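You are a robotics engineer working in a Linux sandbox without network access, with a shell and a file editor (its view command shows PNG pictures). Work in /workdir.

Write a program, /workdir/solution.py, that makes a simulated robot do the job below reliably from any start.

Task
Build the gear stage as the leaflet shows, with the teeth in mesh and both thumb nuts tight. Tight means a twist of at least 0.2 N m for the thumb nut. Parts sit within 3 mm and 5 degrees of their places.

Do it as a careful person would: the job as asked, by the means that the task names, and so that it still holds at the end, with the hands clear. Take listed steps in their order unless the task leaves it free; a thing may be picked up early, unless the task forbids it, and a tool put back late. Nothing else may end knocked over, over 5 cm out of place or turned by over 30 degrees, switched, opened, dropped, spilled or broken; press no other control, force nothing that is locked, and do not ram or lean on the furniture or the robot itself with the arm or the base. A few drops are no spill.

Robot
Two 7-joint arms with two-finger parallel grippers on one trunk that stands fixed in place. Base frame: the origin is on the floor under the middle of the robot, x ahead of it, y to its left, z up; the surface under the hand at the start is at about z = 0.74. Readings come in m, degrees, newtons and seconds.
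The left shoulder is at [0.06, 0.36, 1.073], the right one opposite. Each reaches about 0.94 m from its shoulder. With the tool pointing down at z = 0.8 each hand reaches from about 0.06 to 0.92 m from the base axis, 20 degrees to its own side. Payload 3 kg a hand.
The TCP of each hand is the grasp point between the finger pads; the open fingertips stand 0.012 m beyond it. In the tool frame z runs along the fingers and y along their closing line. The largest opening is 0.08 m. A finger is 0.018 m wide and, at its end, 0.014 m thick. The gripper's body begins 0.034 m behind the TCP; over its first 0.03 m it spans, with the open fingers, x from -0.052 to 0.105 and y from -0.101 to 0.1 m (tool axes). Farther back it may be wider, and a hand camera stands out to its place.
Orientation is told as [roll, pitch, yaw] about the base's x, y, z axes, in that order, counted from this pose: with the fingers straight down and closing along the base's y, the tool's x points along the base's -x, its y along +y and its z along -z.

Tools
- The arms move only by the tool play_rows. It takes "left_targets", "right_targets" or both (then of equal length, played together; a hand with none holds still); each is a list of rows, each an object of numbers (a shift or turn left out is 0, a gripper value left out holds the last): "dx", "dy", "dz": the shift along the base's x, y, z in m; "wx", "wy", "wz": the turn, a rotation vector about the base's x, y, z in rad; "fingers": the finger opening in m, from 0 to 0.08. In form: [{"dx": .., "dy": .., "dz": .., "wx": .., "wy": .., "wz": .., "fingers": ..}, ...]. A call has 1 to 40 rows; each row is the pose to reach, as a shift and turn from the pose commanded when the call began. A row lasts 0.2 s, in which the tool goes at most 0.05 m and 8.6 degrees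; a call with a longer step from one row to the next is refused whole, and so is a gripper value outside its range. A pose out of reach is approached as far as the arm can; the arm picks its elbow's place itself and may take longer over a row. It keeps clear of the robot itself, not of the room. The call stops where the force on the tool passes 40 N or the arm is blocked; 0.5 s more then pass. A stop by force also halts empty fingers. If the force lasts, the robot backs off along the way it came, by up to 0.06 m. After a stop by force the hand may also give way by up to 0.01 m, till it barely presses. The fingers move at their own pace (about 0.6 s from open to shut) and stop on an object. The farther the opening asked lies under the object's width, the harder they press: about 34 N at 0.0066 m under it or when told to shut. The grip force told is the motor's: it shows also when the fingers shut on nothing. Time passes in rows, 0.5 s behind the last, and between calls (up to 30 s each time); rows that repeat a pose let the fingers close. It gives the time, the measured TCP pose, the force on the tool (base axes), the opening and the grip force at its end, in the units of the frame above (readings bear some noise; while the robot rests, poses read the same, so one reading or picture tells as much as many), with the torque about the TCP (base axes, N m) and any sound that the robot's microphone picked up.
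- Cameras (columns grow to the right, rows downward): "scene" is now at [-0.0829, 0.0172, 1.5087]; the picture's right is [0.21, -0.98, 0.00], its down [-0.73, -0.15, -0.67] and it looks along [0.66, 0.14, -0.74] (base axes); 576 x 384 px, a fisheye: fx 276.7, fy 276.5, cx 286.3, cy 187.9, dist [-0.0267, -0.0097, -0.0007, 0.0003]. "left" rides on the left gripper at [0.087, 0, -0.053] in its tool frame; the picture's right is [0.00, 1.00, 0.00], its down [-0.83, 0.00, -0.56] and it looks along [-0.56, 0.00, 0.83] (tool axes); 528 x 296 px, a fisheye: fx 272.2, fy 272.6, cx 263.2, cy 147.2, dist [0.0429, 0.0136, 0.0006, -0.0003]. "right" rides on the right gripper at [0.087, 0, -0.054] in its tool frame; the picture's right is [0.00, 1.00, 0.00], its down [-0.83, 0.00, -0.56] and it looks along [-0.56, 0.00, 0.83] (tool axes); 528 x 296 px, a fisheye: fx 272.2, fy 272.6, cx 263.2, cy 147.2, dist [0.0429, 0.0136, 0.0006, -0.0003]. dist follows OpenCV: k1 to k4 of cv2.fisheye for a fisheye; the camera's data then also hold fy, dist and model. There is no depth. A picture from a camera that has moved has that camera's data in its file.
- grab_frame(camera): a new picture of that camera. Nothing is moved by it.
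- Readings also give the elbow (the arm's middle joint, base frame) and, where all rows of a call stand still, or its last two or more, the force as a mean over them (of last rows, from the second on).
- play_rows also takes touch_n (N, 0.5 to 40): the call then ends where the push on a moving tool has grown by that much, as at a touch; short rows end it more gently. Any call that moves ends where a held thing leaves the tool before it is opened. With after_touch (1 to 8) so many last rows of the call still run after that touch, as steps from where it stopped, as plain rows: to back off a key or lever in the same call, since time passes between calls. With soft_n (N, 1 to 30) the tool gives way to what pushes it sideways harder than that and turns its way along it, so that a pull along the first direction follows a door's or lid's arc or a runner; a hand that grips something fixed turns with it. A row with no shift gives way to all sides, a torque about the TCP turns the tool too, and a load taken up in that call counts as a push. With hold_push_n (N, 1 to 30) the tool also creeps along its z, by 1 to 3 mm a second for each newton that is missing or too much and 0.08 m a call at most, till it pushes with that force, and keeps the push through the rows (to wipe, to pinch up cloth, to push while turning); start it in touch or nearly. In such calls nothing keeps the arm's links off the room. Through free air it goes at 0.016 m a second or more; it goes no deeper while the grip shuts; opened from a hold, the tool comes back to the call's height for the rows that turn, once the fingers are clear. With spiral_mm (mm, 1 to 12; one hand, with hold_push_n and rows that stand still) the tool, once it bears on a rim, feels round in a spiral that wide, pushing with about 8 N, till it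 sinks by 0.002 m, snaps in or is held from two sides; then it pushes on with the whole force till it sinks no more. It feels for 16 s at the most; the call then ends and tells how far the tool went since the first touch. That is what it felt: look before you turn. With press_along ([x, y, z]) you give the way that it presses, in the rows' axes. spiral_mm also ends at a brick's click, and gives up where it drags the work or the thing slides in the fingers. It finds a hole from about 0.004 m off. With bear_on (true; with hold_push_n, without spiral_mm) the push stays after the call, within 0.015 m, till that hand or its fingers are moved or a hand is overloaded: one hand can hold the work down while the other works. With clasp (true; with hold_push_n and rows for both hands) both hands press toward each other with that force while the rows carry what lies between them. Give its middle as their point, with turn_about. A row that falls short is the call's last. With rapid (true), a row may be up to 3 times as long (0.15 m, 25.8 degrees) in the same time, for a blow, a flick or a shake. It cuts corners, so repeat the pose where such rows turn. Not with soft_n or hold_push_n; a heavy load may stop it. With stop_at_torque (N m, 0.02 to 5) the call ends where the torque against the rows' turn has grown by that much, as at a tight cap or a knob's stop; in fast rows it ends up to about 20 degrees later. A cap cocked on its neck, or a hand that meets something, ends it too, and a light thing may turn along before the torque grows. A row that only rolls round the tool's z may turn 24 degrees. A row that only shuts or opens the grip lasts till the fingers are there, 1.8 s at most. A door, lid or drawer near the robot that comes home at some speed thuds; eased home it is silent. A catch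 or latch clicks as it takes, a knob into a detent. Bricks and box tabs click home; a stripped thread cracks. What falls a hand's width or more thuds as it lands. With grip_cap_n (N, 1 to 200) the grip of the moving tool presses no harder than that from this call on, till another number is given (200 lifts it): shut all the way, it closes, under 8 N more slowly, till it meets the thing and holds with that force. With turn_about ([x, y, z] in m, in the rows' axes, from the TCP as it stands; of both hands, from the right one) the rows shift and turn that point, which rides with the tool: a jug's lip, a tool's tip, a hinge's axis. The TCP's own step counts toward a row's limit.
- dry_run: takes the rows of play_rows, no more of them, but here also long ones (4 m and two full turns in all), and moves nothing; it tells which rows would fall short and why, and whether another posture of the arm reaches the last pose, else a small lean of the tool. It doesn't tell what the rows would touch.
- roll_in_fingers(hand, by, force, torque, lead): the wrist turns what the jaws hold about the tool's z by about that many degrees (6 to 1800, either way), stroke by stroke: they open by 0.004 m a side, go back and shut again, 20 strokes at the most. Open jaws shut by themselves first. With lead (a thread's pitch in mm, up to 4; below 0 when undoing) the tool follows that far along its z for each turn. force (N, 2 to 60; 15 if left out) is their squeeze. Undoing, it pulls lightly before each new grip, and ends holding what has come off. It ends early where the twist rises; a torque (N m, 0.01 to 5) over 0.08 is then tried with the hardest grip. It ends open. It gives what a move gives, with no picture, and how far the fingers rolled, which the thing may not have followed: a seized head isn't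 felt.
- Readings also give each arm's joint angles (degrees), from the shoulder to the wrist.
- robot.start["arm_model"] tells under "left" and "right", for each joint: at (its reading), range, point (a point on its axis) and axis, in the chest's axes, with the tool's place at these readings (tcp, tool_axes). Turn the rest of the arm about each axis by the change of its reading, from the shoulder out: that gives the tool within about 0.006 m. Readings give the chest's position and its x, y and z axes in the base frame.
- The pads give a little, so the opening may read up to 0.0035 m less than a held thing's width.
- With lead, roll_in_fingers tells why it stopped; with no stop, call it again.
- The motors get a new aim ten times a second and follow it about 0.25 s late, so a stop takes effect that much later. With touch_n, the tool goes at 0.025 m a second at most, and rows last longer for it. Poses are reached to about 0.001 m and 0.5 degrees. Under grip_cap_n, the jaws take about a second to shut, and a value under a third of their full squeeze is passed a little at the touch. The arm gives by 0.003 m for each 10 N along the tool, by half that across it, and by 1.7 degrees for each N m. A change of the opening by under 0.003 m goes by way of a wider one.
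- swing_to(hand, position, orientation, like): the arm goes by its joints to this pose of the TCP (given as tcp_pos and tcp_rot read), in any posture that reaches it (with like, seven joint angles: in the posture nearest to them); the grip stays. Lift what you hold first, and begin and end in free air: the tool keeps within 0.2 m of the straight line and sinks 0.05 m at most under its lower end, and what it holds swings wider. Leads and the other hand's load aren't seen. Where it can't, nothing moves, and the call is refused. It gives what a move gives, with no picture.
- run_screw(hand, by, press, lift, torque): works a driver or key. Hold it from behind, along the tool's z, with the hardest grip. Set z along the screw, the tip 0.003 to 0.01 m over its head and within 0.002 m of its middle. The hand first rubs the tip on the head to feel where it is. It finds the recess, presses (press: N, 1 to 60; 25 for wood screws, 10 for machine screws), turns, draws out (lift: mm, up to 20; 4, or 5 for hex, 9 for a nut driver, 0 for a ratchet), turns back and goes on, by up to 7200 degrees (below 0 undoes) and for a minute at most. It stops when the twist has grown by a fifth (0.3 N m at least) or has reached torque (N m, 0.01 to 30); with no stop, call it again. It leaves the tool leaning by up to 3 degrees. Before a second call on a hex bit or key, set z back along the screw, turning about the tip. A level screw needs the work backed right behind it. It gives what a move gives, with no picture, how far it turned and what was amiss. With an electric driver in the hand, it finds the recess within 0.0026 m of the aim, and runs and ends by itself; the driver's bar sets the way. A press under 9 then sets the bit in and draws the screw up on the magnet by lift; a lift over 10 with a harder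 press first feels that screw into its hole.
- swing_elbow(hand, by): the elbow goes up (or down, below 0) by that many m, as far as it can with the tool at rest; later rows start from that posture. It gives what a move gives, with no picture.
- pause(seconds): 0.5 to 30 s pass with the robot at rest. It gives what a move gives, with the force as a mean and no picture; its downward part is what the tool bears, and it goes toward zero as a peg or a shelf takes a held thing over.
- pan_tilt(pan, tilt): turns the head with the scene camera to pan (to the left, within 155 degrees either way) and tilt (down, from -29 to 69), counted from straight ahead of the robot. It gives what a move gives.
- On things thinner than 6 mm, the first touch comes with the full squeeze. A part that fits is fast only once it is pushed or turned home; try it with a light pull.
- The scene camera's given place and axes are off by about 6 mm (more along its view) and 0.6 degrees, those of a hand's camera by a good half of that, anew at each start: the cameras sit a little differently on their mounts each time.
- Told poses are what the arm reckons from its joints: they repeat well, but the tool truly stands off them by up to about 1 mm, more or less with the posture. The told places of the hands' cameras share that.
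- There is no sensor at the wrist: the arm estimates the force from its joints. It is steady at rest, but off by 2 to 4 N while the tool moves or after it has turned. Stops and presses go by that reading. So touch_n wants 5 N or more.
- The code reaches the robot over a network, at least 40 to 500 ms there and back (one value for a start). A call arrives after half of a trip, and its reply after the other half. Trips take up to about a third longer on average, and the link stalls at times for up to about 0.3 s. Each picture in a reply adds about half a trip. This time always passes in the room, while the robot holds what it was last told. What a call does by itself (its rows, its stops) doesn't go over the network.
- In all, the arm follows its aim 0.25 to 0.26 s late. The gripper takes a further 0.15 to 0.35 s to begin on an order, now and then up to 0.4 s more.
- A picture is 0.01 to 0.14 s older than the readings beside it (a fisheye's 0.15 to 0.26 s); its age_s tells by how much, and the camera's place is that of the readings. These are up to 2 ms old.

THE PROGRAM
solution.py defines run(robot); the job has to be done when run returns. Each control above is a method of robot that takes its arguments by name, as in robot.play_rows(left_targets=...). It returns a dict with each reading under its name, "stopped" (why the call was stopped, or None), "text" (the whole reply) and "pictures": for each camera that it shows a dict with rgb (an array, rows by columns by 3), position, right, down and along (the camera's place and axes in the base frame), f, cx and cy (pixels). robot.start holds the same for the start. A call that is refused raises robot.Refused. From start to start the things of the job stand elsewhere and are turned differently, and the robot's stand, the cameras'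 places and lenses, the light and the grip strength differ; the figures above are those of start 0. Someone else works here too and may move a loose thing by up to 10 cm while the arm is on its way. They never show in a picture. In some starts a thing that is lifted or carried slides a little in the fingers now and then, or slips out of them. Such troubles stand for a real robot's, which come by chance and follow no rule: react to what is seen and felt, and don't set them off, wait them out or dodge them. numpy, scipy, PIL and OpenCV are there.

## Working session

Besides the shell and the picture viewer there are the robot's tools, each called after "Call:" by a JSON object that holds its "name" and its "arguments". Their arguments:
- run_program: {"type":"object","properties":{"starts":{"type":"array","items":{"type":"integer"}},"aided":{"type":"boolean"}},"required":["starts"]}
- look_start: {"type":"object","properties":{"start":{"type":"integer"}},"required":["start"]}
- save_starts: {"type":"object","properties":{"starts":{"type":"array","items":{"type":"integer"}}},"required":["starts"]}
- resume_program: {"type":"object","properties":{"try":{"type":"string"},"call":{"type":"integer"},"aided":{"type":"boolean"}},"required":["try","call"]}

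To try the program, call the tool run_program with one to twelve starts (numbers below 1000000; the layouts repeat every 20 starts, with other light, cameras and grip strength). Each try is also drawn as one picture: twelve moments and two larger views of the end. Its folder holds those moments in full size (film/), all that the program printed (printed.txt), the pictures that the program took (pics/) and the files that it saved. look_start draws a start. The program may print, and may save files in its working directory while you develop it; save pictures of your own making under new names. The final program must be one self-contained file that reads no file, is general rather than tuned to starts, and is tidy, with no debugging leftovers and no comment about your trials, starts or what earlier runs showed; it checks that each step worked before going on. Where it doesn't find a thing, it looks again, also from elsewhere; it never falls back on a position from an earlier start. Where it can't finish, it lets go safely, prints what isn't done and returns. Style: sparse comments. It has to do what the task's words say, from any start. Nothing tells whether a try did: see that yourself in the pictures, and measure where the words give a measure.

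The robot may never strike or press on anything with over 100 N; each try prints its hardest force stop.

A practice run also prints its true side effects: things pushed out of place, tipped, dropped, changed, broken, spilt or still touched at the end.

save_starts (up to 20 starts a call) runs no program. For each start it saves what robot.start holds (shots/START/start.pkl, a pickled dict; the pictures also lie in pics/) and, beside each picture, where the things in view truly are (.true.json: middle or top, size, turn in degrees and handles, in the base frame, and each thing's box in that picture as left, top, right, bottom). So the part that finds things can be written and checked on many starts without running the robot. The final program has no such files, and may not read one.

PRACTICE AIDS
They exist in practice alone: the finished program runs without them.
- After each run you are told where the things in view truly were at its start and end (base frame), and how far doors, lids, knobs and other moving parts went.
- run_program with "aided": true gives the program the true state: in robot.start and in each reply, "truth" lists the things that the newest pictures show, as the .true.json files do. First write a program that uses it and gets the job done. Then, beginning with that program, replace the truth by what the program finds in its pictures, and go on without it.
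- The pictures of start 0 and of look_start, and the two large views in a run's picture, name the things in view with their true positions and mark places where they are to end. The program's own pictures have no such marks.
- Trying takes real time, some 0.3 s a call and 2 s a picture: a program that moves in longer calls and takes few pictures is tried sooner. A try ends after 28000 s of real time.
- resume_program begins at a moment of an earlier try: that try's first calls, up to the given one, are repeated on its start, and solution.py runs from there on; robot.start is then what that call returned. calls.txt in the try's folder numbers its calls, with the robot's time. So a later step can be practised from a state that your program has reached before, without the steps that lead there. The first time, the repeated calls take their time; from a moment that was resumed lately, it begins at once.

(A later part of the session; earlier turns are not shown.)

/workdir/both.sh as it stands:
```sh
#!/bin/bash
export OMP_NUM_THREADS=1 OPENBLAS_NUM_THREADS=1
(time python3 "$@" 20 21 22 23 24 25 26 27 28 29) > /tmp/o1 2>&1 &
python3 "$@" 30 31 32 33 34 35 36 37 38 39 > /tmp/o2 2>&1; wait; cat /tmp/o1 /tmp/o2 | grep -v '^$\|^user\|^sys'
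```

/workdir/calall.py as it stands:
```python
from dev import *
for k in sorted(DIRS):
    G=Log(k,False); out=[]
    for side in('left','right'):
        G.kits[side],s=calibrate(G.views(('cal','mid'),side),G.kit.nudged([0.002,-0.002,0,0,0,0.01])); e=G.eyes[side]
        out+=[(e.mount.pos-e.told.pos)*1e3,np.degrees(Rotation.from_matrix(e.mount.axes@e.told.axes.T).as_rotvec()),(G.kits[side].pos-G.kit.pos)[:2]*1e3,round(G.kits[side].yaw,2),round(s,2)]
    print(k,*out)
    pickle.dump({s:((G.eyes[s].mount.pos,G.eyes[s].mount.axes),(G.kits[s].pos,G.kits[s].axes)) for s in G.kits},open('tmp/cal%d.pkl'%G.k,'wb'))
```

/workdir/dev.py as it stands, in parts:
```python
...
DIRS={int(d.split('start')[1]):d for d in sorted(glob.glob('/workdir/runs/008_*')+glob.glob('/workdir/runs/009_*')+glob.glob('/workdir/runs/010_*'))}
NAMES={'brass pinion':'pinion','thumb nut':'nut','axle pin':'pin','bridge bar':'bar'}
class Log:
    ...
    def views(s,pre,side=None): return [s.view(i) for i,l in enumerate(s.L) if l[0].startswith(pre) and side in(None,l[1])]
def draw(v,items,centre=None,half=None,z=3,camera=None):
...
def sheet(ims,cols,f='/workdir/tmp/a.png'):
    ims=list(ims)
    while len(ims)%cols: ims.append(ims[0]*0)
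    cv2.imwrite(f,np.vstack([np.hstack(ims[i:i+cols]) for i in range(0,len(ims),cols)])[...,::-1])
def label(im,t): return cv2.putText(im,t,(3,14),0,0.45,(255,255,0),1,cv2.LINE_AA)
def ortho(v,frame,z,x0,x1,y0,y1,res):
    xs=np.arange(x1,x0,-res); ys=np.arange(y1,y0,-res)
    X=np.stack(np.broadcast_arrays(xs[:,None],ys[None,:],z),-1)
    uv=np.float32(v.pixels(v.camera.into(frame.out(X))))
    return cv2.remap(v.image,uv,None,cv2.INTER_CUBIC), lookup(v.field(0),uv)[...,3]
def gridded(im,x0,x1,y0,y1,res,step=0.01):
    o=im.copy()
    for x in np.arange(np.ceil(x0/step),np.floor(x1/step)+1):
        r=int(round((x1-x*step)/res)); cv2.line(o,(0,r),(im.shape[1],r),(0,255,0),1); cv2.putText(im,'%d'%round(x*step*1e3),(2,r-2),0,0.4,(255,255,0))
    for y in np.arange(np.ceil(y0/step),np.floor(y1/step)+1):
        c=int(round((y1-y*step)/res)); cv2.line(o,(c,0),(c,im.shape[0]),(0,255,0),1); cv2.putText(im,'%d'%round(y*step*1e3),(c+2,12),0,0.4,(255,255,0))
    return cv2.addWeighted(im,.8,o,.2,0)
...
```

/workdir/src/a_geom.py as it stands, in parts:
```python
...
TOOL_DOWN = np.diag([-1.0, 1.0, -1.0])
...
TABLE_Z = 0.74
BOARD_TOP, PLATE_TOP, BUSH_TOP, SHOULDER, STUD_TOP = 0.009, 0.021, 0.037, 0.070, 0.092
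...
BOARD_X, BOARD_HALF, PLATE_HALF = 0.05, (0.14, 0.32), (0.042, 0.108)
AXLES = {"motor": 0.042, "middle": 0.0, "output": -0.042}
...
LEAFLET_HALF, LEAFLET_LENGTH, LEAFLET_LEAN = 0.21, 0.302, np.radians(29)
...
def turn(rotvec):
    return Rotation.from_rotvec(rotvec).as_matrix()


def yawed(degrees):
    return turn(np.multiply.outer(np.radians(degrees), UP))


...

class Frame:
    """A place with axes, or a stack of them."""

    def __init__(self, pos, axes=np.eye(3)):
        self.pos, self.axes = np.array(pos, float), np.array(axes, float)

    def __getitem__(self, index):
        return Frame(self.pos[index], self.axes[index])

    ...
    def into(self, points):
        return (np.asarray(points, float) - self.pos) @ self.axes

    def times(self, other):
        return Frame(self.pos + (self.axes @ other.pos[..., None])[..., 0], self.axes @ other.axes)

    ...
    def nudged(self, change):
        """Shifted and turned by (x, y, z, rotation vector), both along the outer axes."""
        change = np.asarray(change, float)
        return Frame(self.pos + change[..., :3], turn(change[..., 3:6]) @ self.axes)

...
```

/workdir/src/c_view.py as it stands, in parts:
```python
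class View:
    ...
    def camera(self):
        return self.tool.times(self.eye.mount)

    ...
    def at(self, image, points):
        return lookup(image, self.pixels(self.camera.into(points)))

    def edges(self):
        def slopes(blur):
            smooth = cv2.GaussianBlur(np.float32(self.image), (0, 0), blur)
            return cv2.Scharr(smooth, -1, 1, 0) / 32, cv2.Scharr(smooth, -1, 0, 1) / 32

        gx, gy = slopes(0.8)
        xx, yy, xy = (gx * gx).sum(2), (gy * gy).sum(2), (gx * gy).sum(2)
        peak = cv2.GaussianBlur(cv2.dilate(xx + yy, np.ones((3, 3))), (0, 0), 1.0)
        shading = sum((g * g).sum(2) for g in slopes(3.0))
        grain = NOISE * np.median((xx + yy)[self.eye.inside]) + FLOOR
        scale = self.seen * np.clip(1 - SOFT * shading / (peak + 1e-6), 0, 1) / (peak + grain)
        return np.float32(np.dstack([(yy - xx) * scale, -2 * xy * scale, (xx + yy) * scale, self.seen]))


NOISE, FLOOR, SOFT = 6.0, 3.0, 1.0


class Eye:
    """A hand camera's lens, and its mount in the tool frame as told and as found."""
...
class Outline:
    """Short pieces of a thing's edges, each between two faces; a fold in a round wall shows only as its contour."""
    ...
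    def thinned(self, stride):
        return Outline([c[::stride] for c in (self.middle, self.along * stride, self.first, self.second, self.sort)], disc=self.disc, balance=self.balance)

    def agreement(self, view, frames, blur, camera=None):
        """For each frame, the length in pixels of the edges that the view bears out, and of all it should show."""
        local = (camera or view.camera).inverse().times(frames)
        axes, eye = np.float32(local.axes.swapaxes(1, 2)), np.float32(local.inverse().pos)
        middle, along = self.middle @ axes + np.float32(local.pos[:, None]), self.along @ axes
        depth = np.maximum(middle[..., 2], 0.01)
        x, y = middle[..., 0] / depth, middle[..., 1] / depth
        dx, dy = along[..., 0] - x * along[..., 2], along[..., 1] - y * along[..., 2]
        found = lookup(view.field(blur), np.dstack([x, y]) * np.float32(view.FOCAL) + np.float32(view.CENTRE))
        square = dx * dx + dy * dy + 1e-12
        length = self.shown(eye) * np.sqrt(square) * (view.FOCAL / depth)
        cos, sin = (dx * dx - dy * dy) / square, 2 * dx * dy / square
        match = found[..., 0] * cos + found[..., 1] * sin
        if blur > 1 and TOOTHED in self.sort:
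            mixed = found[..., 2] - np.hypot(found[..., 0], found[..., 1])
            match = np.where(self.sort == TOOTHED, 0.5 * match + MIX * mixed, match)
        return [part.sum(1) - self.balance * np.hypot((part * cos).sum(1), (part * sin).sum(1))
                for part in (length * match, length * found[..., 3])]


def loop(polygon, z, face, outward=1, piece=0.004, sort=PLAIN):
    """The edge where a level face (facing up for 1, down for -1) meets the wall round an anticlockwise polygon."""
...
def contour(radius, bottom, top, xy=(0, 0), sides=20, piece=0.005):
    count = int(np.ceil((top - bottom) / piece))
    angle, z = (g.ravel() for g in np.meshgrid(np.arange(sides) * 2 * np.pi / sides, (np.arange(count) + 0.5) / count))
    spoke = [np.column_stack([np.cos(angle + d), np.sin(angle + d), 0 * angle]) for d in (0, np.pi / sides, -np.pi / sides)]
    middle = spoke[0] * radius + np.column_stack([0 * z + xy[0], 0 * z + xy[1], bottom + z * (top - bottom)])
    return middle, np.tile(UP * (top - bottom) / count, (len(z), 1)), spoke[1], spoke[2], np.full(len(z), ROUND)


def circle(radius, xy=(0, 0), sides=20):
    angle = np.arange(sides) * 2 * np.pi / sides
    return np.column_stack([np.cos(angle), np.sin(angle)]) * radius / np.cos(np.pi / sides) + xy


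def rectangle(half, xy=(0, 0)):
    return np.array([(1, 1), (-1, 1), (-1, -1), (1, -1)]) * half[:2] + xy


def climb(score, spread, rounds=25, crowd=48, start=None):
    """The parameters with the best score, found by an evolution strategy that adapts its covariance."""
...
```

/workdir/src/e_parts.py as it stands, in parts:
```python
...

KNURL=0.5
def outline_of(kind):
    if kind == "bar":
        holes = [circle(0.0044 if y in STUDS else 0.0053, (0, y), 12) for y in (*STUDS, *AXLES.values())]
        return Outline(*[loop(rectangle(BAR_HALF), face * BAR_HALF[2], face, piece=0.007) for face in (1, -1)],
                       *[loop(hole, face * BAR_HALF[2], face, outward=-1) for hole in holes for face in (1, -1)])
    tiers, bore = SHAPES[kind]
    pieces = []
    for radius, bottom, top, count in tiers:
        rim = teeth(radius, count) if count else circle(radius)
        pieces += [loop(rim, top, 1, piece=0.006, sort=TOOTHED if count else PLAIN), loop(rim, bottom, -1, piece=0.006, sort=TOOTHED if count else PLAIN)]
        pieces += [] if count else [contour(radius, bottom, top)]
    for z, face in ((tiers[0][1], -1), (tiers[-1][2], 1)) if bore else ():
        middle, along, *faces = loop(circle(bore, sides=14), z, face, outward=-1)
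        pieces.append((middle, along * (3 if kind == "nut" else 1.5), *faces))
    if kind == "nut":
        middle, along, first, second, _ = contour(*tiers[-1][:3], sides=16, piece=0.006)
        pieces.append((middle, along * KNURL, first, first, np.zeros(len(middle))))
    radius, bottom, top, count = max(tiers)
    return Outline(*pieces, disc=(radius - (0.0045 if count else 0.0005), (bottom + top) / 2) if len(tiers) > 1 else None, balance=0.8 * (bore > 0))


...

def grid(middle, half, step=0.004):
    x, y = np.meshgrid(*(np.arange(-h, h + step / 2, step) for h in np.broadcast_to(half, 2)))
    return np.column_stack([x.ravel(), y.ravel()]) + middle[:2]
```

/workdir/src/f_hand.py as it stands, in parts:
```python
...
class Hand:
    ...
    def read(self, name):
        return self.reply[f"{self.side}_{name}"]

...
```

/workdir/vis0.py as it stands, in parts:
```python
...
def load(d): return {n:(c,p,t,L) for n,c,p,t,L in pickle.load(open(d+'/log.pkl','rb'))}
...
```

```bash
cd /workdir && python3 -c "
import pickle,json
s=pickle.load(open('shots/0/start.pkl','rb'))
for k,v in s.items():
    if k=='pictures': print(k,{c:{a:(b.shape if hasattr(b,'shape') else b) for a,b in p.items()} for c,p in v.items()})
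    elif k=='text': print(k,v[:1500])
    else: print(k,str(v)[:1200])
"; ls shots/0/pics; python3 -c "
import json
for t in json.load(open('/workdir/shots/0/pics/000_scene.true.json')): print(t)"
```

```text
stopped None
text t: 0.0
left_tcp_pos: [0.5716, 0.3655, 1.0172]
left_tcp_rot: [0.0, 0.1, -0.1]
left_ft_force: [0.0, 0.0, 0.0]
left_ft_torque: [0.0, 0.0, 0.0]
left_opening: 0.08
left_grasp_force: 0.0
left_joint angles: [-0.4, -2.5, -0.3, 129.9, 0.0, 52.6, -0.7]
left_elbow: [0.1289, 0.361, 1.3922]
right_tcp_pos: [0.51, -0.1077, 1.0411]
right_tcp_rot: [0.1, -0.1, 0.0]
right_ft_force: [0.0, 0.0, 0.0]
right_ft_torque: [0.0, 0.0, 0.0]
right_opening: 0.08
right_grasp_force: 0.1
right_joint angles: [24.7, -3.5, 4.5, 127.4, 0.3, 56.0, 29.0]
right_elbow: [0.114, -0.3281, 1.393]
chest position: [0.0, 0.0, 1.073]
chest axes: [[1.0, -0.0004, 0.0], [0.0004, 1.0, 0.0], [0.0, 0.0, 1.0]]
head pan, tilt: [12.0, 47.8]
t 0.0
left_tcp_pos [0.5716, 0.3655, 1.0172]
left_tcp_rot [0.0, 0.1, -0.1]
left_ft_force [0.0, 0.0, 0.0]
left_ft_torque [0.0, 0.0, 0.0]
left_opening 0.08
left_grasp_force 0.0
left_joint angles [-0.4, -2.5, -0.3, 129.9, 0.0, 52.6, -0.7]
left_elbow [0.1289, 0.361, 1.3922]
right_tcp_pos [0.51, -0.1077, 1.0411]
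right_tcp_rot [0.1, -0.1, 0.0]
right_ft_force [0.0, 0.0, 0.0]
right_ft_torque [0.0, 0.0, 0.0]
right_opening 0.08
right_grasp_force 0.1
right_joint angles [24.7, -3.5, 4.5, 127.4, 0.3, 56.0, 29.0]
right_elbow [0.114, -0.3281, 1.393]
chest position [0.0, 0.0, 1.073]
chest axes [[1.0, -0.0004, 0.0], [0.0004, 1.0, 0.0], [0.0, 0.0, 1.0]]
head pan, tilt [12.0, 47.8]
pictures {'scene': {'position': (3,), 'right': (3,), 'down': (3,), 'along': (3,), 'f': 276.7, 'cx': 286.3, 'cy': 187.9, 'fy': 276.5, 'dist': (4,), 'model': 'fisheye', 'age_s': 0.223, 'rgb': (384, 576, 3)}, 'right': {'position': (3,), 'right': (3,), 'down': (3,), 'along': (3,), 'f': 272.2, 'cx': 263.2, 'cy': 147.2, 'fy': 272.6, 'dist': (4,), 'model': 'fisheye', 'age_s': 0.231, 'rgb': (296, 528, 3)}, 'left': {'position': (3,), 'right': (3,), 'down': (3,), 'along': (3,), 'f': 272.2, 'cx': 263.2, 'cy': 147.2, 'fy': 272.6, 'dist': (4,), 'model': 'fisheye', 'age_s': 0.178, 'rgb': (296, 528, 3)}}
arm_model {'left': {'at': [-0.36, -2.49, -0.29, 129.94, -0.03, 52.62, -0.71], 'range': [[-164.0, 164.0], [-99.0, 99.0], [-164.0, 164.0], [6.0, 174.0], [-164.0, 164.0], [-33.0, 179.0], [-209.0, 119.0]], 'point': [[0.06, 0.36, 0.0], [0.06, 0.36, 0.0], [0.0463, 0.3599, 0.3157], [0.1287, 0.3608, 0.3193], [0.4837, 0.3648, 0.1513], [0.4837, 0.3648, 0.1513], [0.5715, 0.3658, 0.0442]], 'axis': [[0.0, 0.0, -1.0], [-0.0063, 1.0, 0.0], [0.0434, 0.0003, -0.9991], [-0.0113, 0.9999, -0.0002], [-0.7938, -0.0088, 0.6081], [-0.011, 0.9999, 0.0002], [0.0013, -0.0002, 1.0]], 'slides': [False, False, False, False, False, False, False], 'tcp': [0.5714, 0.3658, -0.0558], 'tool_axes': [[-1.0, 0.0015, 0.0013], [0.0015, 1.0, 0.0002], [-0.0013, 0.0002, -1.0]]}, 'right': {'at': [24.73, -3.54, 4.51, 127.43, 0.35, 56.0, 29.04], 'range': [[-164.0, 164.0], [-99.0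, 99.0], [-164.0, 164.0], [6.0, 174.0], [-164.0, 164.0], [-33.0, 179.0], [-209.0, 119.0]], 'point': [[0.06, -0.36, 0.0], [0.06, -0.36, 0.0], [0.0423, -0.3682, 0.3154], [0.1141, -0.3279, 0.3205], [0.4328, -0.1504, 0.1748], [0.4328, -0.1504, 0.1748], [0.5098, -0.1076, 0.0679]], 'axis': [[0.0, 0.0, 1.0], [-0.4184, 0.9083, 0.0], [-0.0561, -0.0258, 0.9981], [-0.4884, 0
000_left.json
000_left.png
000_left.true.json
000_right.json
000_right.png
000_right.true.json
000_scene.json
000_scene.png
000_scene.true.json
time_s
things
```

View /workdir/start0/pics/000_scene.png

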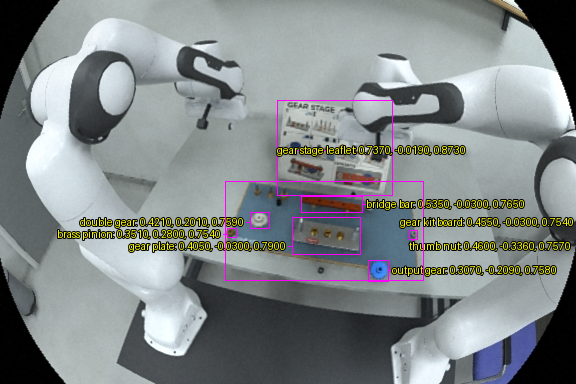

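```bash
cd /workdir && cat > /tmp/t.py <<'E'
import sys; sys.path.insert(0,'/workdir')
from dev import *
ims=[]
for k in (20,26,31,35):
    G=Log(k,False)
    for v in G.views('high'): ims.append(label(cv2.resize(draw(v,[],z=1),None,fx=.8,fy=.8,interpolation=cv2.INTER_AREA),'%d %s'%(k,v.side)))
sheet(ims,2)
E
python3 /tmp/t.py
```

```text
(no output)
```

View /workdir/tmp/a.png

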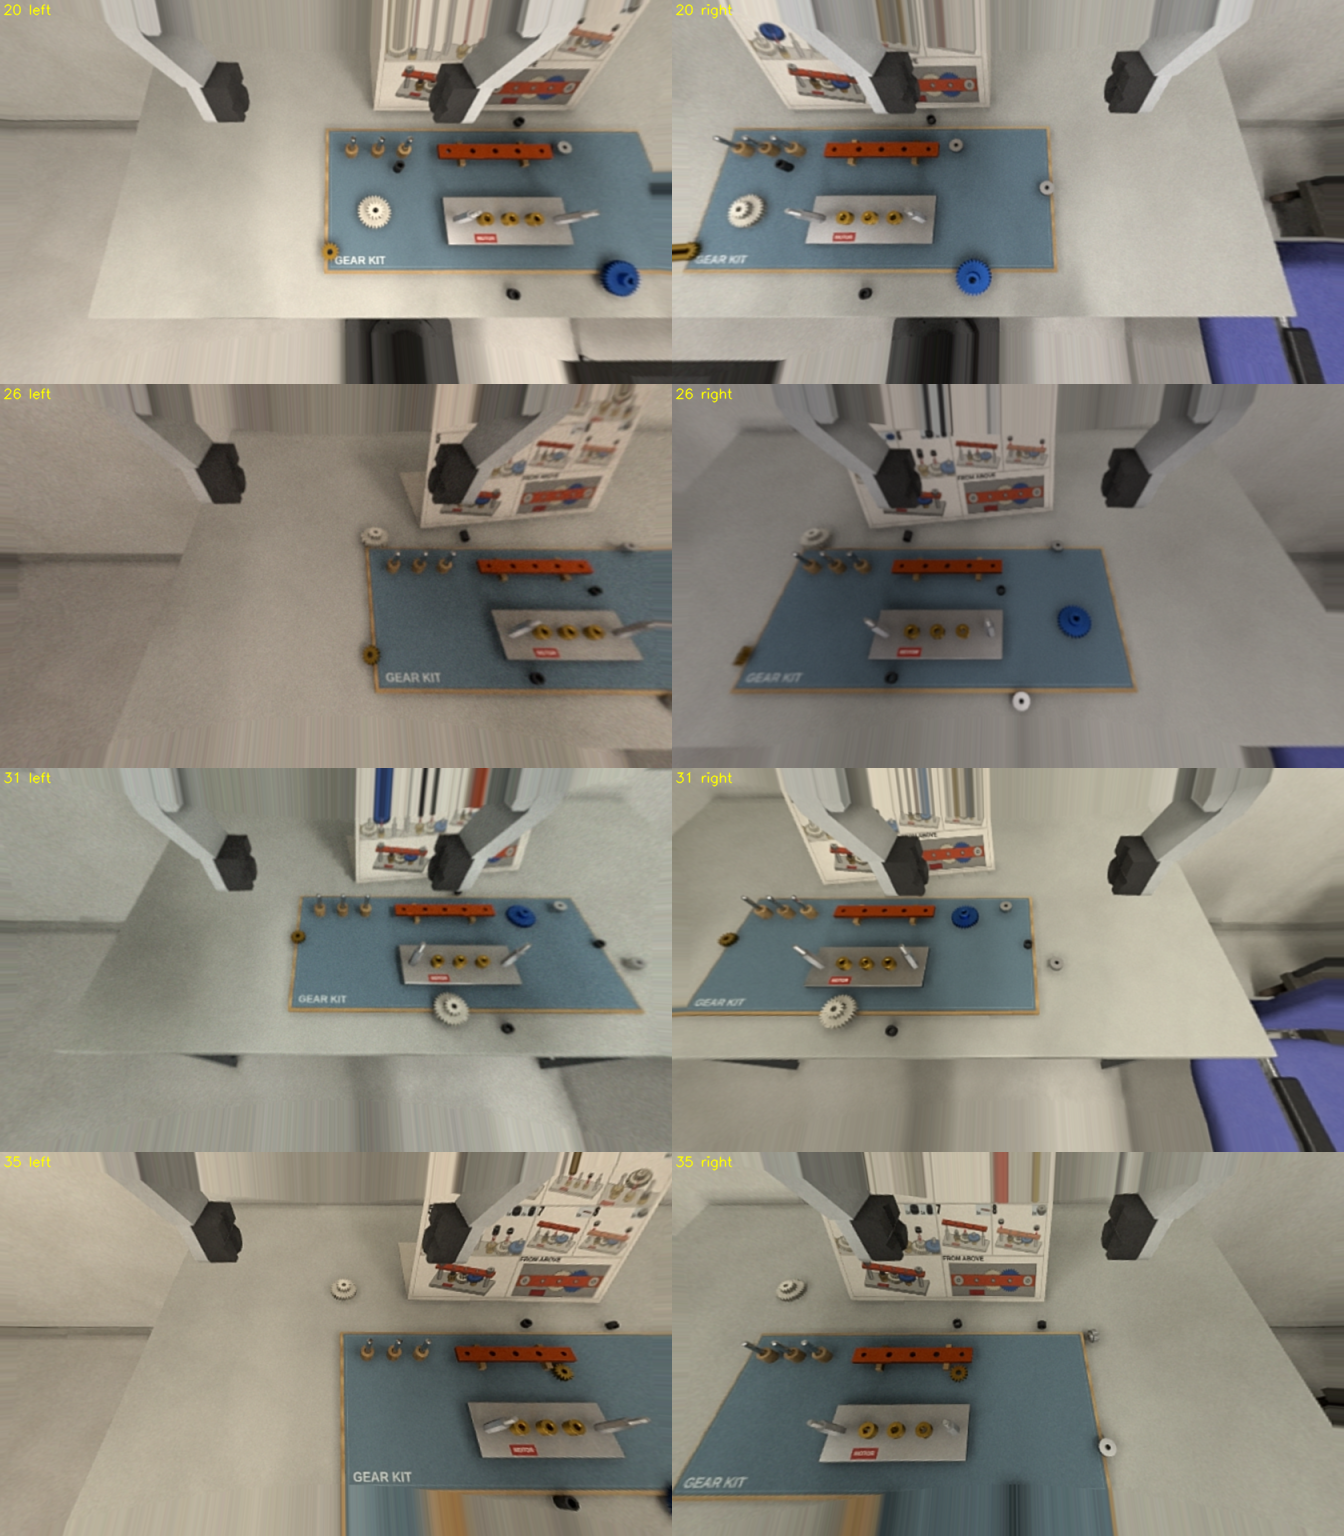

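```bash
cd /workdir && python3 - <<'E'
import re
s=open('src/c_view.py').read()
s=s.replace("grain = NOISE * np.median((xx + yy)[self.eye.inside]) + FLOOR","grain = 6 * np.median((xx + yy)[self.eye.inside]) + 3")
s=s.replace("1 - SOFT * shading","1 - shading").replace("NOISE, FLOOR, SOFT = 6.0, 3.0, 1.0\n\n\n","").replace("MIX=1.0\n","").replace("MIX * mixed","mixed")
open('src/c_view.py','w').write(s)
s=open('src/e_parts.py').read()
s=s.replace("KNURL=0.5\n","").replace("along * KNURL","along / 2")
s=s[:s.index("\n\ndef grid(")]
open('src/e_parts.py','w').write(s)
s=open('src/a_geom.py').read()
s=s.replace('''class Frame:''','''def grid(middle, half, step=0.004):
    x, y = np.meshgrid(*(np.arange(-h, h + step / 2, step) for h in np.broadcast_to(half, 2)))
    return np.column_stack([x.ravel(), y.ravel()]) + middle[:2]


def raised(xy, z):
    return np.column_stack([xy, np.full(len(xy), z)])


class Frame:''')
open('src/a_geom.py','w').write(s)
E
cat > src/d_kit.py <<'E'


PLATE_EDGES = [loop(rectangle((0.042, 0.1084)), PLATE_TOP, 1, piece=0.008),
               loop(rectangle((0.0076, 0.0192), (-0.0318, 0.0435)), PLATE_TOP, 1),
               loop(rectangle((0.1345, 0.3145), (BOARD_X, 0)), BOARD_TOP, 1, piece=0.03)]
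BUSH_EDGES = [piece for y in AXLES.values() for piece in (loop(circle(0.0111, (0, y)), BUSH_TOP - 0.0003, 1),
                                                          contour(0.0111, PLATE_TOP + 0.003, BUSH_TOP, (0, y)))]
KIT_OUTLINE = Outline(*PLATE_EDGES, *BUSH_EDGES)
SHEET = Frame((0, 0, 0), turn((0, LEAFLET_LEAN - np.pi / 2, 0)))
LEVEL = np.array([1, 1, 0, 0, 0, 4.0])


def kit_probes():
    """Points on and round the board, as (colour, points, weights): the weight is negative where it must not show."""
    xy = grid((BOARD_X, 0), np.add(BOARD_HALF, 0.03), 0.034)
    on_board = (np.abs(xy - (BOARD_X, 0)) < BOARD_HALF).all(1) & (np.abs(xy) > PLATE_HALF).any(1)
    return [("board", raised(xy, BOARD_TOP), np.where(on_board, 1.0, -1.0))]


def leaflet_probes():
    """The same for the red bars in the leaflet's two lowest pictures."""
    bars = np.vstack([np.linspace((0.0495, -0.022), (0.0495, -0.182), 18), np.linspace((0.076, 0.16), (0.064, 0.045), 12)])
    beside = [bars + (d, 0) for d in (-0.024, 0.024)] + [grid((0.05, y), (0.02, 0), 0.01) for y in (-0.203, 0.003, 0.02, 0.185)]
    points = np.vstack([bars, *beside])
    return [("bar", SHEET.out(raised(points, 0)), np.where(np.arange(len(points)) < len(bars), 1.0, -0.5))]


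def locate(views, probes, middle, half):
    """The frame on the table at which the probes show their colours best, and how well."""
    def score(p):
        frames, total = Frame((0, 0, TABLE_Z)).nudged(p), 0.0
        for colour, points, weights in probes:
            tint, seen, _ = sum(v.at(v.colour(colour), frames.out(points)) for v in views).T
            total += weights @ (tint / (seen + 0.1)) / weights[weights > 0].sum()
        return total

    xy = grid(middle, half, 0.015)
    tries = [np.column_stack([xy, np.zeros((len(xy), 3)), np.full(len(xy), yaw)]) for yaw in np.radians(np.arange(-42, 43, 6))]
    best, value = climb(score, 0.008 * LEVEL, start=np.vstack(tries)[np.concatenate([score(p) for p in tries]).argmax()])
    return Frame((0, 0, TABLE_Z)).nudged(best), value


def sharpen(score, spread, blurs=(4, 1.5, 0), rounds=14, crowd=48):
    """Climbs on ever sharper edges; score takes the parameters and the blur."""
    best, value, spread = None, 0.0, np.array(spread, float)
    for blur in blurs:
        best, value = climb(lambda p: score(p, blur), spread, rounds * (1 if blur else 2), crowd, best)
        spread *= 0.35
    return best, value


def kit_likeness(views, kits, blur, mounts=None):
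    found, due = np.sum([KIT_OUTLINE.agreement(v, kits, blur, mounts and v.tool.times(mounts)) for v in views], 0)
    return found / (due + 200)


def fit_kit(views, kit, spread):
    best, value = sharpen(lambda p, blur: kit_likeness(views, kit.nudged(p), blur), spread * LEVEL)
    return kit.nudged(best), value


def calibrate(views, kit):
    """Sets the mount of the camera that took the views; returns the kit as its arm sees it, and the score."""
    eye, spread = views[0].eye, np.array([0.004] * 3 + [0.007] * 3 + [0.003, 0.003, 0, 0, 0, 0.01])

    def score(p, blur):
        doubt = 1e-4 * ((p[:, :6] / spread[:6]) ** 2).sum(1)
        return kit_likeness(views, kit.nudged(p[:, 6:]), blur, eye.told.nudged(p[:, :6])) - doubt

    best, value = sharpen(score, spread, rounds=20, crowd=64)
    eye.mount = eye.told.nudged(best[:6])
    return kit.nudged(best[6:]), value
E
cat > /tmp/t.py <<'E'
import sys; sys.path.insert(0,'/workdir')
from dev import *
for k in map(int,sys.argv[1:]):
    G=Log(k,False); vs=G.views('high'); t0=time.time()
    kit,s=locate(vs,kit_probes(),(0.52,0),(0.2,0.3)); t1=time.time()
    kit2,s2=fit_kit(vs,kit,0.004)
    leaf,s3=locate(vs,leaflet_probes(),kit.out((0.3,0,0)),(0.12,0.25))
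    out=[k,(kit.pos-G.kit.pos)[:2]*1e3,'%.1f %.2f'%(kit.yaw,s),(kit2.pos-G.kit.pos)[:2]*1e3,'%.1f %.2f'%(kit2.yaw,s2),'leaf',G.leaf.into(leaf.pos)[:2]*1e3,'%.1f %.2f'%(leaf.yaw-G.leaf.yaw,s3)]
    for side in('left','right'):
        kk,s=calibrate(G.views(('cal','mid'),side),kit2); out+=[(kk.pos-G.kit.pos)[:2]*1e3]
    leaf,s3=locate(vs+G.views('mid'),leaflet_probes(),leaf.pos,0.015)
    print(*out,G.leaf.into(leaf.pos)[:2]*1e3,'%.1f %.2f t%.1f'%(leaf.yaw-G.leaf.yaw,s3,t1-t0))
E
./both.sh /tmp/t.py
```

```text
20 [-19.62   2.92] 0.2 0.67 [ 1.83 -1.96] -0.1 0.40 leaf [ 0.67 19.18] -0.4 0.37 [-0.1  -0.13] [ 0.14 -0.22] [-4.33 -1.69] -1.0 0.72 t0.6
21 [10.2   9.29] 1.5 0.73 [-5.03 -2.54] -0.5 0.38 leaf [ 0.36 16.91] 0.8 0.53 [ 0.29 -0.21] [0.25 0.12] [-4.1  -2.46] -1.2 0.64 t0.5
22 [6.42 9.38] -0.0 0.64 [-1.58 -2.76] -0.1 0.43 leaf [-81.41 182.92] -36.8 0.19 [ 0.06 -0.17] [0.01 0.24] [-153.88   84.88] -12.1 0.55 t0.5
23 [4.68 6.63] -0.7 0.70 [-3.7  -0.89] -0.3 0.43 leaf [-2.58 -8.55] 2.4 0.51 [0.5  0.64] [ 0.21 -0.22] [-4.17  3.18] -1.3 0.68 t0.4
24 [13.21  9.32] 0.2 0.69 [ 2.75 -1.52] -0.7 0.41 leaf [4.13 6.58] 1.0 0.58 [-0.42 -0.91] [-0.17  0.52] [-4.89 -1.46] -1.3 0.68 t0.5
25 [17.37 13.53] -0.6 0.68 [-0.8   1.83] -0.6 0.36 leaf [-1.07 16.21] 0.3 0.42 [0.37 0.04] [ 0.29 -0.09] [ -4.21 -14.6 ] -0.7 0.50 t0.5
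26 [5.19 5.97] 0.3 0.65 [-4.23 -1.59] 0.0 0.44 leaf [-14.11 -13.13] 0.1 0.41 [-0.89 -0.74] [-0.35  0.23] [-3.65 -0.2 ] -1.1 0.67 t0.5
27 [7.23 4.49] 0.1 0.69 [-5.38 -7.83] -0.2 0.37 leaf [-2.48 -2.32] -1.6 0.43 [-0.18  0.09] [ 0.04 -0.03] [-5.58 -1.41] -1.5 0.67 t0.5
28 [ 6.18 11.88] 0.3 0.70 [-4.01  2.37] -0.1 0.53 leaf [ -9.15 -11.36] -1.1 0.33 [-0.12 -0.05] [-0.03  0.09] [-4.31 -3.96] -1.8 0.55 t0.5
29 [-19.1    7.15] -0.2 0.70 [0.48 2.89] -0.1 0.35 leaf [ 5.68 16.43] 0.2 0.52 [ 0.49 -0.87] [-0.13  0.16] [-4.81 -1.94] -2.2 0.63 t0.5
real	0m30.605s
30 [17.21 10.78] -0.6 0.68 [-2.   4.2] 0.1 0.34 leaf [-2.22 12.22] -1.1 0.38 [ 0.15 -0.4 ] [-0.02 -0.23] [ -5.8  -13.67] -1.0 0.52 t0.5
31 [  9.7  -14.19] -0.9 0.64 [-7.16 -5.13] 0.1 0.34 leaf [-5.29  9.91] -0.1 0.56 [-0.13 -1.25] [-0.12  0.24] [-5.7  -2.35] -1.6 0.68 t0.5
32 [ 5.52 13.93] -1.5 0.68 [-5.02  5.45] -0.1 0.36 leaf [-6.43  6.95] 0.7 0.48 [ 0.25 -0.82] [-0.15 -0.34] [-4.88 -0.81] -1.4 0.61 t0.5
33 [21.66  6.49] -0.0 0.69 [-2.48 -3.54] 0.1 0.43 leaf [  3.17 -23.6 ] 1.2 0.43 [ 0.06 -0.1 ] [ 0.25 -0.73] [-5.55 -2.78] -2.0 0.68 t0.5
34 [14.25  0.05] 0.2 0.71 [-3.32 -5.9 ] -0.3 0.47 leaf [-4.95 -5.71] -1.2 0.56 [-0.22 -0.43] [-0.13 -0.21] [-4.25 -1.46] -1.6 0.63 t0.5
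35 [-19.8    3.09] 1.0 0.70 [0.48 0.85] -0.2 0.46 leaf [-4.07 -8.78] 0.5 0.47 [-0.03 -0.54] [ 0.12 -0.33] [-4.5  -0.58] -1.4 0.76 t0.5
36 [21.5 10.1] -0.2 0.70 [-3.25  0.26] -0.1 0.41 leaf [  7.09 -20.44] 2.8 0.23 [ 0.37 -0.09] [ 0.07 -0.38] [ -4.68 -10.07] -1.0 0.61 t0.5
37 [7.94 5.69] 0.3 0.71 [-1.25 -2.15] -0.0 0.57 leaf [ 2.44 21.12] 0.2 0.35 [ 0.12 -0.2 ] [ 0.02 -0.47] [-4.64 -3.8 ] -1.8 0.57 t0.5
38 [10.75  6.55] 0.3 0.69 [-2.83 -6.12] 0.1 0.39 leaf [ -7.33 -21.72] 2.8 0.28 [-0.83  0.2 ] [ 0.42 -0.21] [-3.22 -1.22] -2.2 0.52 t0.4
39 [14.39  4.52] 0.0 0.69 [-0.82 -3.72] 0.3 0.45 leaf [ -3.   -23.56] 3.8 0.36 [-0.07 -0.57] [-0.76  0.31] [ 2.4 -5.6] 2.3 0.56 t0.5
```

```bash
cd /workdir && cat > /tmp/t.py <<'E'
import sys; sys.path.insert(0,'/workdir')
from dev import *
box=(-0.02,0.2,-0.24,0.24,0.0004)
acc=0;w=0
for k in sorted(DIRS):
    G=Log(k); S=G.leaf.times(SHEET)
    for v in G.views(('cal','mid')):
        im,ok=ortho(v,S,0,*box)
        d=np.linalg.norm(v.camera.pos-S.out([0.06,0,0])); ww=(ok>0.99)/d**6
        acc=acc+np.float32(im)*ww[...,None]; w=w+ww
im=np.uint8(np.clip(acc/(w[...,None]+1e-9)*1.25,0,255))
cv2.imwrite('tmp/a.png',gridded(im,*box,step=0.02)[...,::-1])
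E
python3 /tmp/t.py
```

```text
(no output)
```

View /workdir/tmp/a.png

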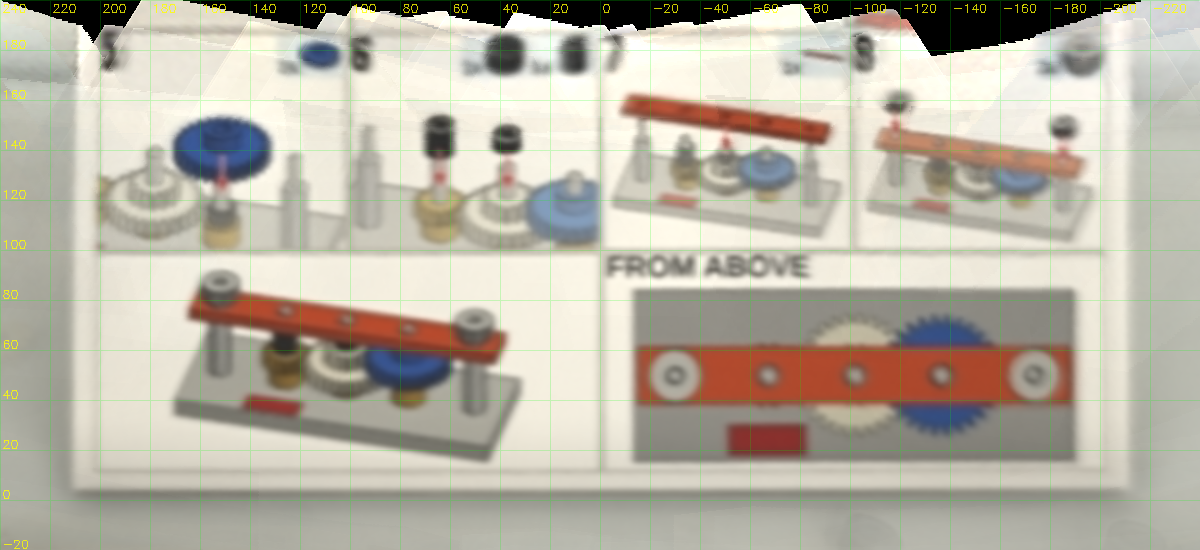

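```bash
cd /workdir && cat > src/d_kit.py <<'E'


LEVEL = np.array([1, 1, 0, 0, 0, 4.0])
SHEET = Frame((0, 0, 0), turn((0, LEAFLET_LEAN - np.pi / 2, 0)))


def kit_outline():
    edges = [loop(rectangle((0.042, 0.1084)), PLATE_TOP, 1, piece=0.008),
             loop(rectangle((0.0076, 0.0192), (-0.0318, 0.0435)), PLATE_TOP, 1),
             loop(rectangle((0.1345, 0.3145), (BOARD_X, 0)), BOARD_TOP, 1, piece=0.03)]
    for y in AXLES.values():
        edges += [loop(circle(0.0111, (0, y)), BUSH_TOP - 0.0003, 1), contour(0.0111, PLATE_TOP + 0.003, BUSH_TOP, (0, y))]
    return Outline(*edges)


def leaflet_outline():
    """The sheet's border, and the panel and the bar of its picture from above."""
    boxes = ((0.149, 0.211), (0.153, 0)), ((0.0345, 0.088), (0.0495, -0.1015)), ((0.012, 0.087), (0.05, -0.102))
    loops = [loop(rectangle(*box), 0, 1, outward=-1, piece=0.012) for box in boxes]
    return Outline(*[(*map(SHEET.out, vectors), sort) for *vectors, sort in loops])


def kit_probes():
    """Points on and round the board as (colour, points, weights); the weight is negative where it must not show."""
    rings = [loop(rectangle(np.add(BOARD_HALF, d), (BOARD_X, 0)), BOARD_TOP, 1, piece=0.06)[0] for d in (-0.03, -0.012, 0.002, 0.02)]
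    inner, outer = np.vstack(rings[:2]), np.vstack([*rings[2:], raised(grid((0, 0), (0.03, 0.09), 0.03), PLATE_TOP)])
    return [("board", np.vstack([inner, outer]), np.repeat([1.0, -1.0], [len(inner), len(outer)]))]


def leaflet_probes():
    """The same for the red bars and the blue gears in the leaflet's pictures."""
    red = np.vstack([np.linspace((0.05, -0.045), (0.05, -0.16), 12), np.linspace((0.076, 0.14), (0.067, 0.065), 8),
                     np.linspace((0.157, -0.02), (0.148, -0.085), 4)])
    blue = np.array([(0.141, 0.16), (0.141, 0.142), (0.053, 0.083), (0.053, 0.069), (0.033, -0.135), (0.067, -0.135), (0.116, 0.012)])
    return [(colour, SHEET.out(raised(np.vstack([xy, xy + (d, 0), xy - (d, 0)]), 0)), np.repeat([1.0, -0.5, -0.5], len(xy)))
            for colour, xy, d in (("bar", red, 0.02), ("output gear", blue, 0.022))]


KIT_OUTLINE, LEAFLET_OUTLINE = kit_outline(), leaflet_outline()


def sharpen(score, spread, blurs=(4, 1.5, 0), rounds=14, crowd=48):
    """Climbs on ever sharper edges; score takes the parameters and the blur."""
    best, value, spread = None, 0.0, np.array(spread, float)
    for blur in blurs:
        best, value = climb(lambda p: score(p, blur), spread, rounds * (1 if blur else 2), crowd, best)
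        spread *= 0.35
    return best, value


def borne_out(outline, views, frames, blur, mounts=None):
    found, due = np.sum([outline.agreement(v, frames, blur, mounts and v.tool.times(mounts)) for v in views], 0)
    return found / (due + 200)


def fit_level(outline, views, frame, spread):
    """Shifts and turns a frame on the table till the edges fit; returns the score and the frame."""
    best, value = sharpen(lambda p, blur: borne_out(outline, views, frame.nudged(p), blur), spread * LEVEL)
    return value, frame.nudged(best)


def locate(outline, probes, views, middle, half):
    """Finds a large thing on the table by its colours and then by its edges; returns a score and its frame."""
    def tinted(frames):
        total = 0.0
        for colour, points, weights in probes:
            tint, seen, _ = sum(v.at(v.colour(colour), frames.out(points)) for v in views).T
            total += weights @ (tint / (seen + 0.1)) / weights[weights > 0].sum() / len(probes)
        return total

    xy = raised(grid(middle, half, 0.012), TABLE_Z)
    batches = [Frame(xy, np.tile(yawed(yaw), (len(xy), 1, 1))) for yaw in range(-44, 45, 4)]
    starts = sorted((frames[tinted(frames).argmax()] for frames in batches), key=lambda f: -tinted(f[None])[0])
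    fits = [fit_level(outline, views, start.nudged(climb(lambda p: tinted(start.nudged(p)), 0.006 * LEVEL, 10)[0]), 0.004)
            for start in starts[:4]]
    return max(((value + tinted(frame[None])[0], frame) for value, frame in fits), key=lambda fit: fit[0])


def calibrate(views, kit):
    """Sets the mount of the camera that took the views; returns the score and the kit as its arm sees it."""
    eye, spread = views[0].eye, np.array([0.004] * 3 + [0.007] * 3 + [0.003, 0.003, 0, 0, 0, 0.01])

    def score(p, blur):
        doubt = 1e-4 * ((p[:, :6] / spread[:6]) ** 2).sum(1)
        return borne_out(KIT_OUTLINE, views, kit.nudged(p[:, 6:]), blur, eye.told.nudged(p[:, :6])) - doubt

    best, value = sharpen(score, spread, rounds=20, crowd=64)
    eye.mount = eye.told.nudged(best[:6])
    return value, kit.nudged(best[6:])
E
sed -i 's/G.kits\[side\],s=calibrate/s,G.kits[side]=calibrate/' calall.py
cat > /tmp/t.py <<'E'
import sys; sys.path.insert(0,'/workdir')
from dev import *
for k in map(int,sys.argv[1:]):
    G=Log(k,False); vs=G.views('high'); t0=time.time()
    s,kit=locate(KIT_OUTLINE,kit_probes(),vs,(0.52,0),(0.2,0.3)); t1=time.time()
    s3,leaf=locate(LEAFLET_OUTLINE,leaflet_probes(),vs,kit.out((0.31,0,0)),(0.12,0.3))
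    out=[k,(kit.pos-G.kit.pos)[:2]*1e3,'%.1f %.2f'%(kit.yaw,s),'leaf',G.leaf.into(leaf.pos)[:2]*1e3,'%.1f %.2f'%(leaf.yaw-G.leaf.yaw,s3)]
    for side in('left','right'):
        s,kk=calibrate(G.views(('cal','mid'),side),kit)
    s3,leaf=fit_level(LEAFLET_OUTLINE,vs+G.views(('mid','cal')),leaf,0.003)
    print(*out,G.leaf.into(leaf.pos)[:2]*1e3,'%.1f %.2f t%.1f'%(leaf.yaw-G.leaf.yaw,s3,t1-t0))
E
./both.sh /tmp/t.py
```

```text
20 [ 1.82 -1.95] -0.1 1.13 leaf [ 1.61 -3.23] 0.5 0.57 [ 0.37 -0.78] 0.4 0.62 t1.3
21 [-5.03 -2.54] -0.5 1.12 leaf [-3.65 -5.71] -0.1 0.74 [ 1.15 -0.08] 0.2 0.59 t1.2
22 [-1.58 -2.77] -0.1 1.05 leaf [-108.88  169.27] -27.8 0.14 [-51.92 115.24] -11.2 0.17 t1.2
23 [-3.7  -0.87] -0.3 1.26 leaf [-4.82 -0.76] 0.2 0.93 [ 1.15 -0.02] 0.2 0.61 t1.2
24 [ 2.74 -1.49] -0.7 1.12 leaf [0.7  0.96] -0.1 0.86 [-0.08  0.33] 0.1 0.55 t1.3
25 [-0.8   1.87] -0.6 1.07 leaf [-4.61 -4.29] -0.2 0.64 [0.89 0.71] 0.1 0.51 t1.2
26 [-4.24 -1.54] 0.0 1.08 leaf [-9.03  1.02] 0.5 0.70 [1.55 0.7 ] 0.4 0.43 t1.1
27 [-5.38 -7.83] -0.2 1.04 leaf [-7.23 -5.61] -0.3 0.59 [-0.56  0.5 ] -0.4 0.51 t1.2
28 [-4.01  2.37] -0.2 1.26 leaf [-6.71  1.36] 0.7 0.62 [1.01 0.07] -0.2 0.55 t1.2
29 [0.47 2.89] -0.1 1.10 leaf [ 0.29 -2.75] -0.4 0.79 [0.49 0.91] -0.6 0.56 t1.2
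real	0m43.852s
30 [-2.01  4.22] 0.1 1.07 leaf [-1.3   5.78] 0.3 0.68 [0.18 0.27] 0.6 0.55 t1.2
31 [-7.16 -5.18] 0.1 0.89 leaf [-9.93 -4.27] -1.6 0.66 [ 0.01 -0.7 ] 0.1 0.54 t1.2
32 [-5.02  5.44] -0.1 1.09 leaf [-7.13  3.09] -1.3 0.59 [ 0.17 -0.91] 0.2 0.54 t1.2
33 [-2.46 -3.55] 0.1 1.16 leaf [-1.32 -3.46] 0.1 0.76 [ 0.36 -0.43] -0.5 0.63 t1.3
34 [-3.31 -5.91] -0.2 1.28 leaf [-1.52 -5.23] 0.9 0.75 [0.41 0.47] 0.2 0.58 t1.4
35 [0.48 0.87] -0.2 1.22 leaf [ 1.33 -0.4 ] -0.1 0.74 [ 1.34 -0.59] 0.1 0.61 t1.2
36 [-3.25  0.26] -0.1 1.13 leaf [ 7.04 -0.75] 0.4 0.55 [ 0.58 -1.48] 0.4 0.53 t1.1
37 [-1.26 -2.13] -0.0 1.34 leaf [-3.95 -1.52] 0.4 0.83 [ 0.7  -0.37] 0.2 0.59 t1.1
38 [-2.84 -6.11] 0.1 1.05 leaf [1.98 2.22] -0.4 0.68 [0.25 0.83] -0.4 0.57 t1.1
39 [-0.82 -3.74] 0.3 1.21 leaf [-3.94 -0.83] 1.5 0.68 [-0.15 -1.75] 0.0 0.56 t1.2
```

```bash
cd /workdir
cat > /tmp/t.py <<'E'
import sys; sys.path.insert(0,'/workdir')
from dev import *
ims=[]
def heldframe(v):
    if v.name.startswith('heldpin'): kind,dz='pin',0.024
    else: kind=' '.join(v.name.split()[1:-1]); dz=float(v.name.split()[-1])
    return kind,Frame((0,0,dz),TOOL_DOWN)
seen={}
for k in (20,21,23,26,27,30,33,36,38):
    G=Log(k)
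    for v in G.views('held'):
        kind,h=heldframe(v)
        if seen.get(kind,0)>=3: continue
        seen[kind]=seen.get(kind,0)+1
        f=v.tool.times(h)
        ims.append((kind,label(draw(v,[(OUTLINES[kind].thinned(2),f)],f.pos,75,1.5),'%d %s'%(k,kind))))
sheet([i for _,i in sorted(ims,key=lambda a:a[0])],6)
E
python3 /tmp/t.py
```

```text
Traceback (most recent call last):
  File "/tmp/t.py", line 16, in <module>
    ims.append((kind,label(draw(v,[(OUTLINES[kind].thinned(2),f)],f.pos,75,1.5),'%d %s'%(k,kind))))
                                    ~~~~~~~~^^^^^^
KeyError: 'thumb nut'
```

View /workdir/tmp/a.png

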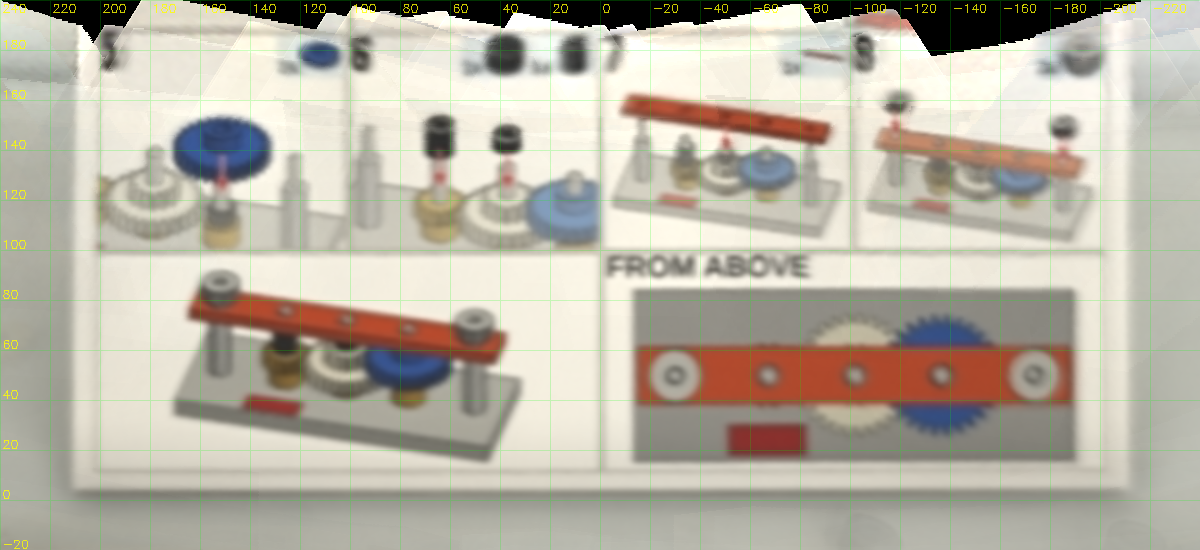

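```bash
cd /workdir && cat >> dev.py <<'E'
def heldframe(v):
    if v.name.startswith('heldpin'): kind,dz='pin',0.024
    else: kind=' '.join(v.name.split()[1:-1]); dz=float(v.name.split()[-1])
    return NAMES.get(kind,kind),Frame((0,0,dz),TOOL_DOWN)
E
sed -i '/^def heldframe/,+3d' /tmp/t.py && python3 /tmp/t.py
```

```text
(no output)
```

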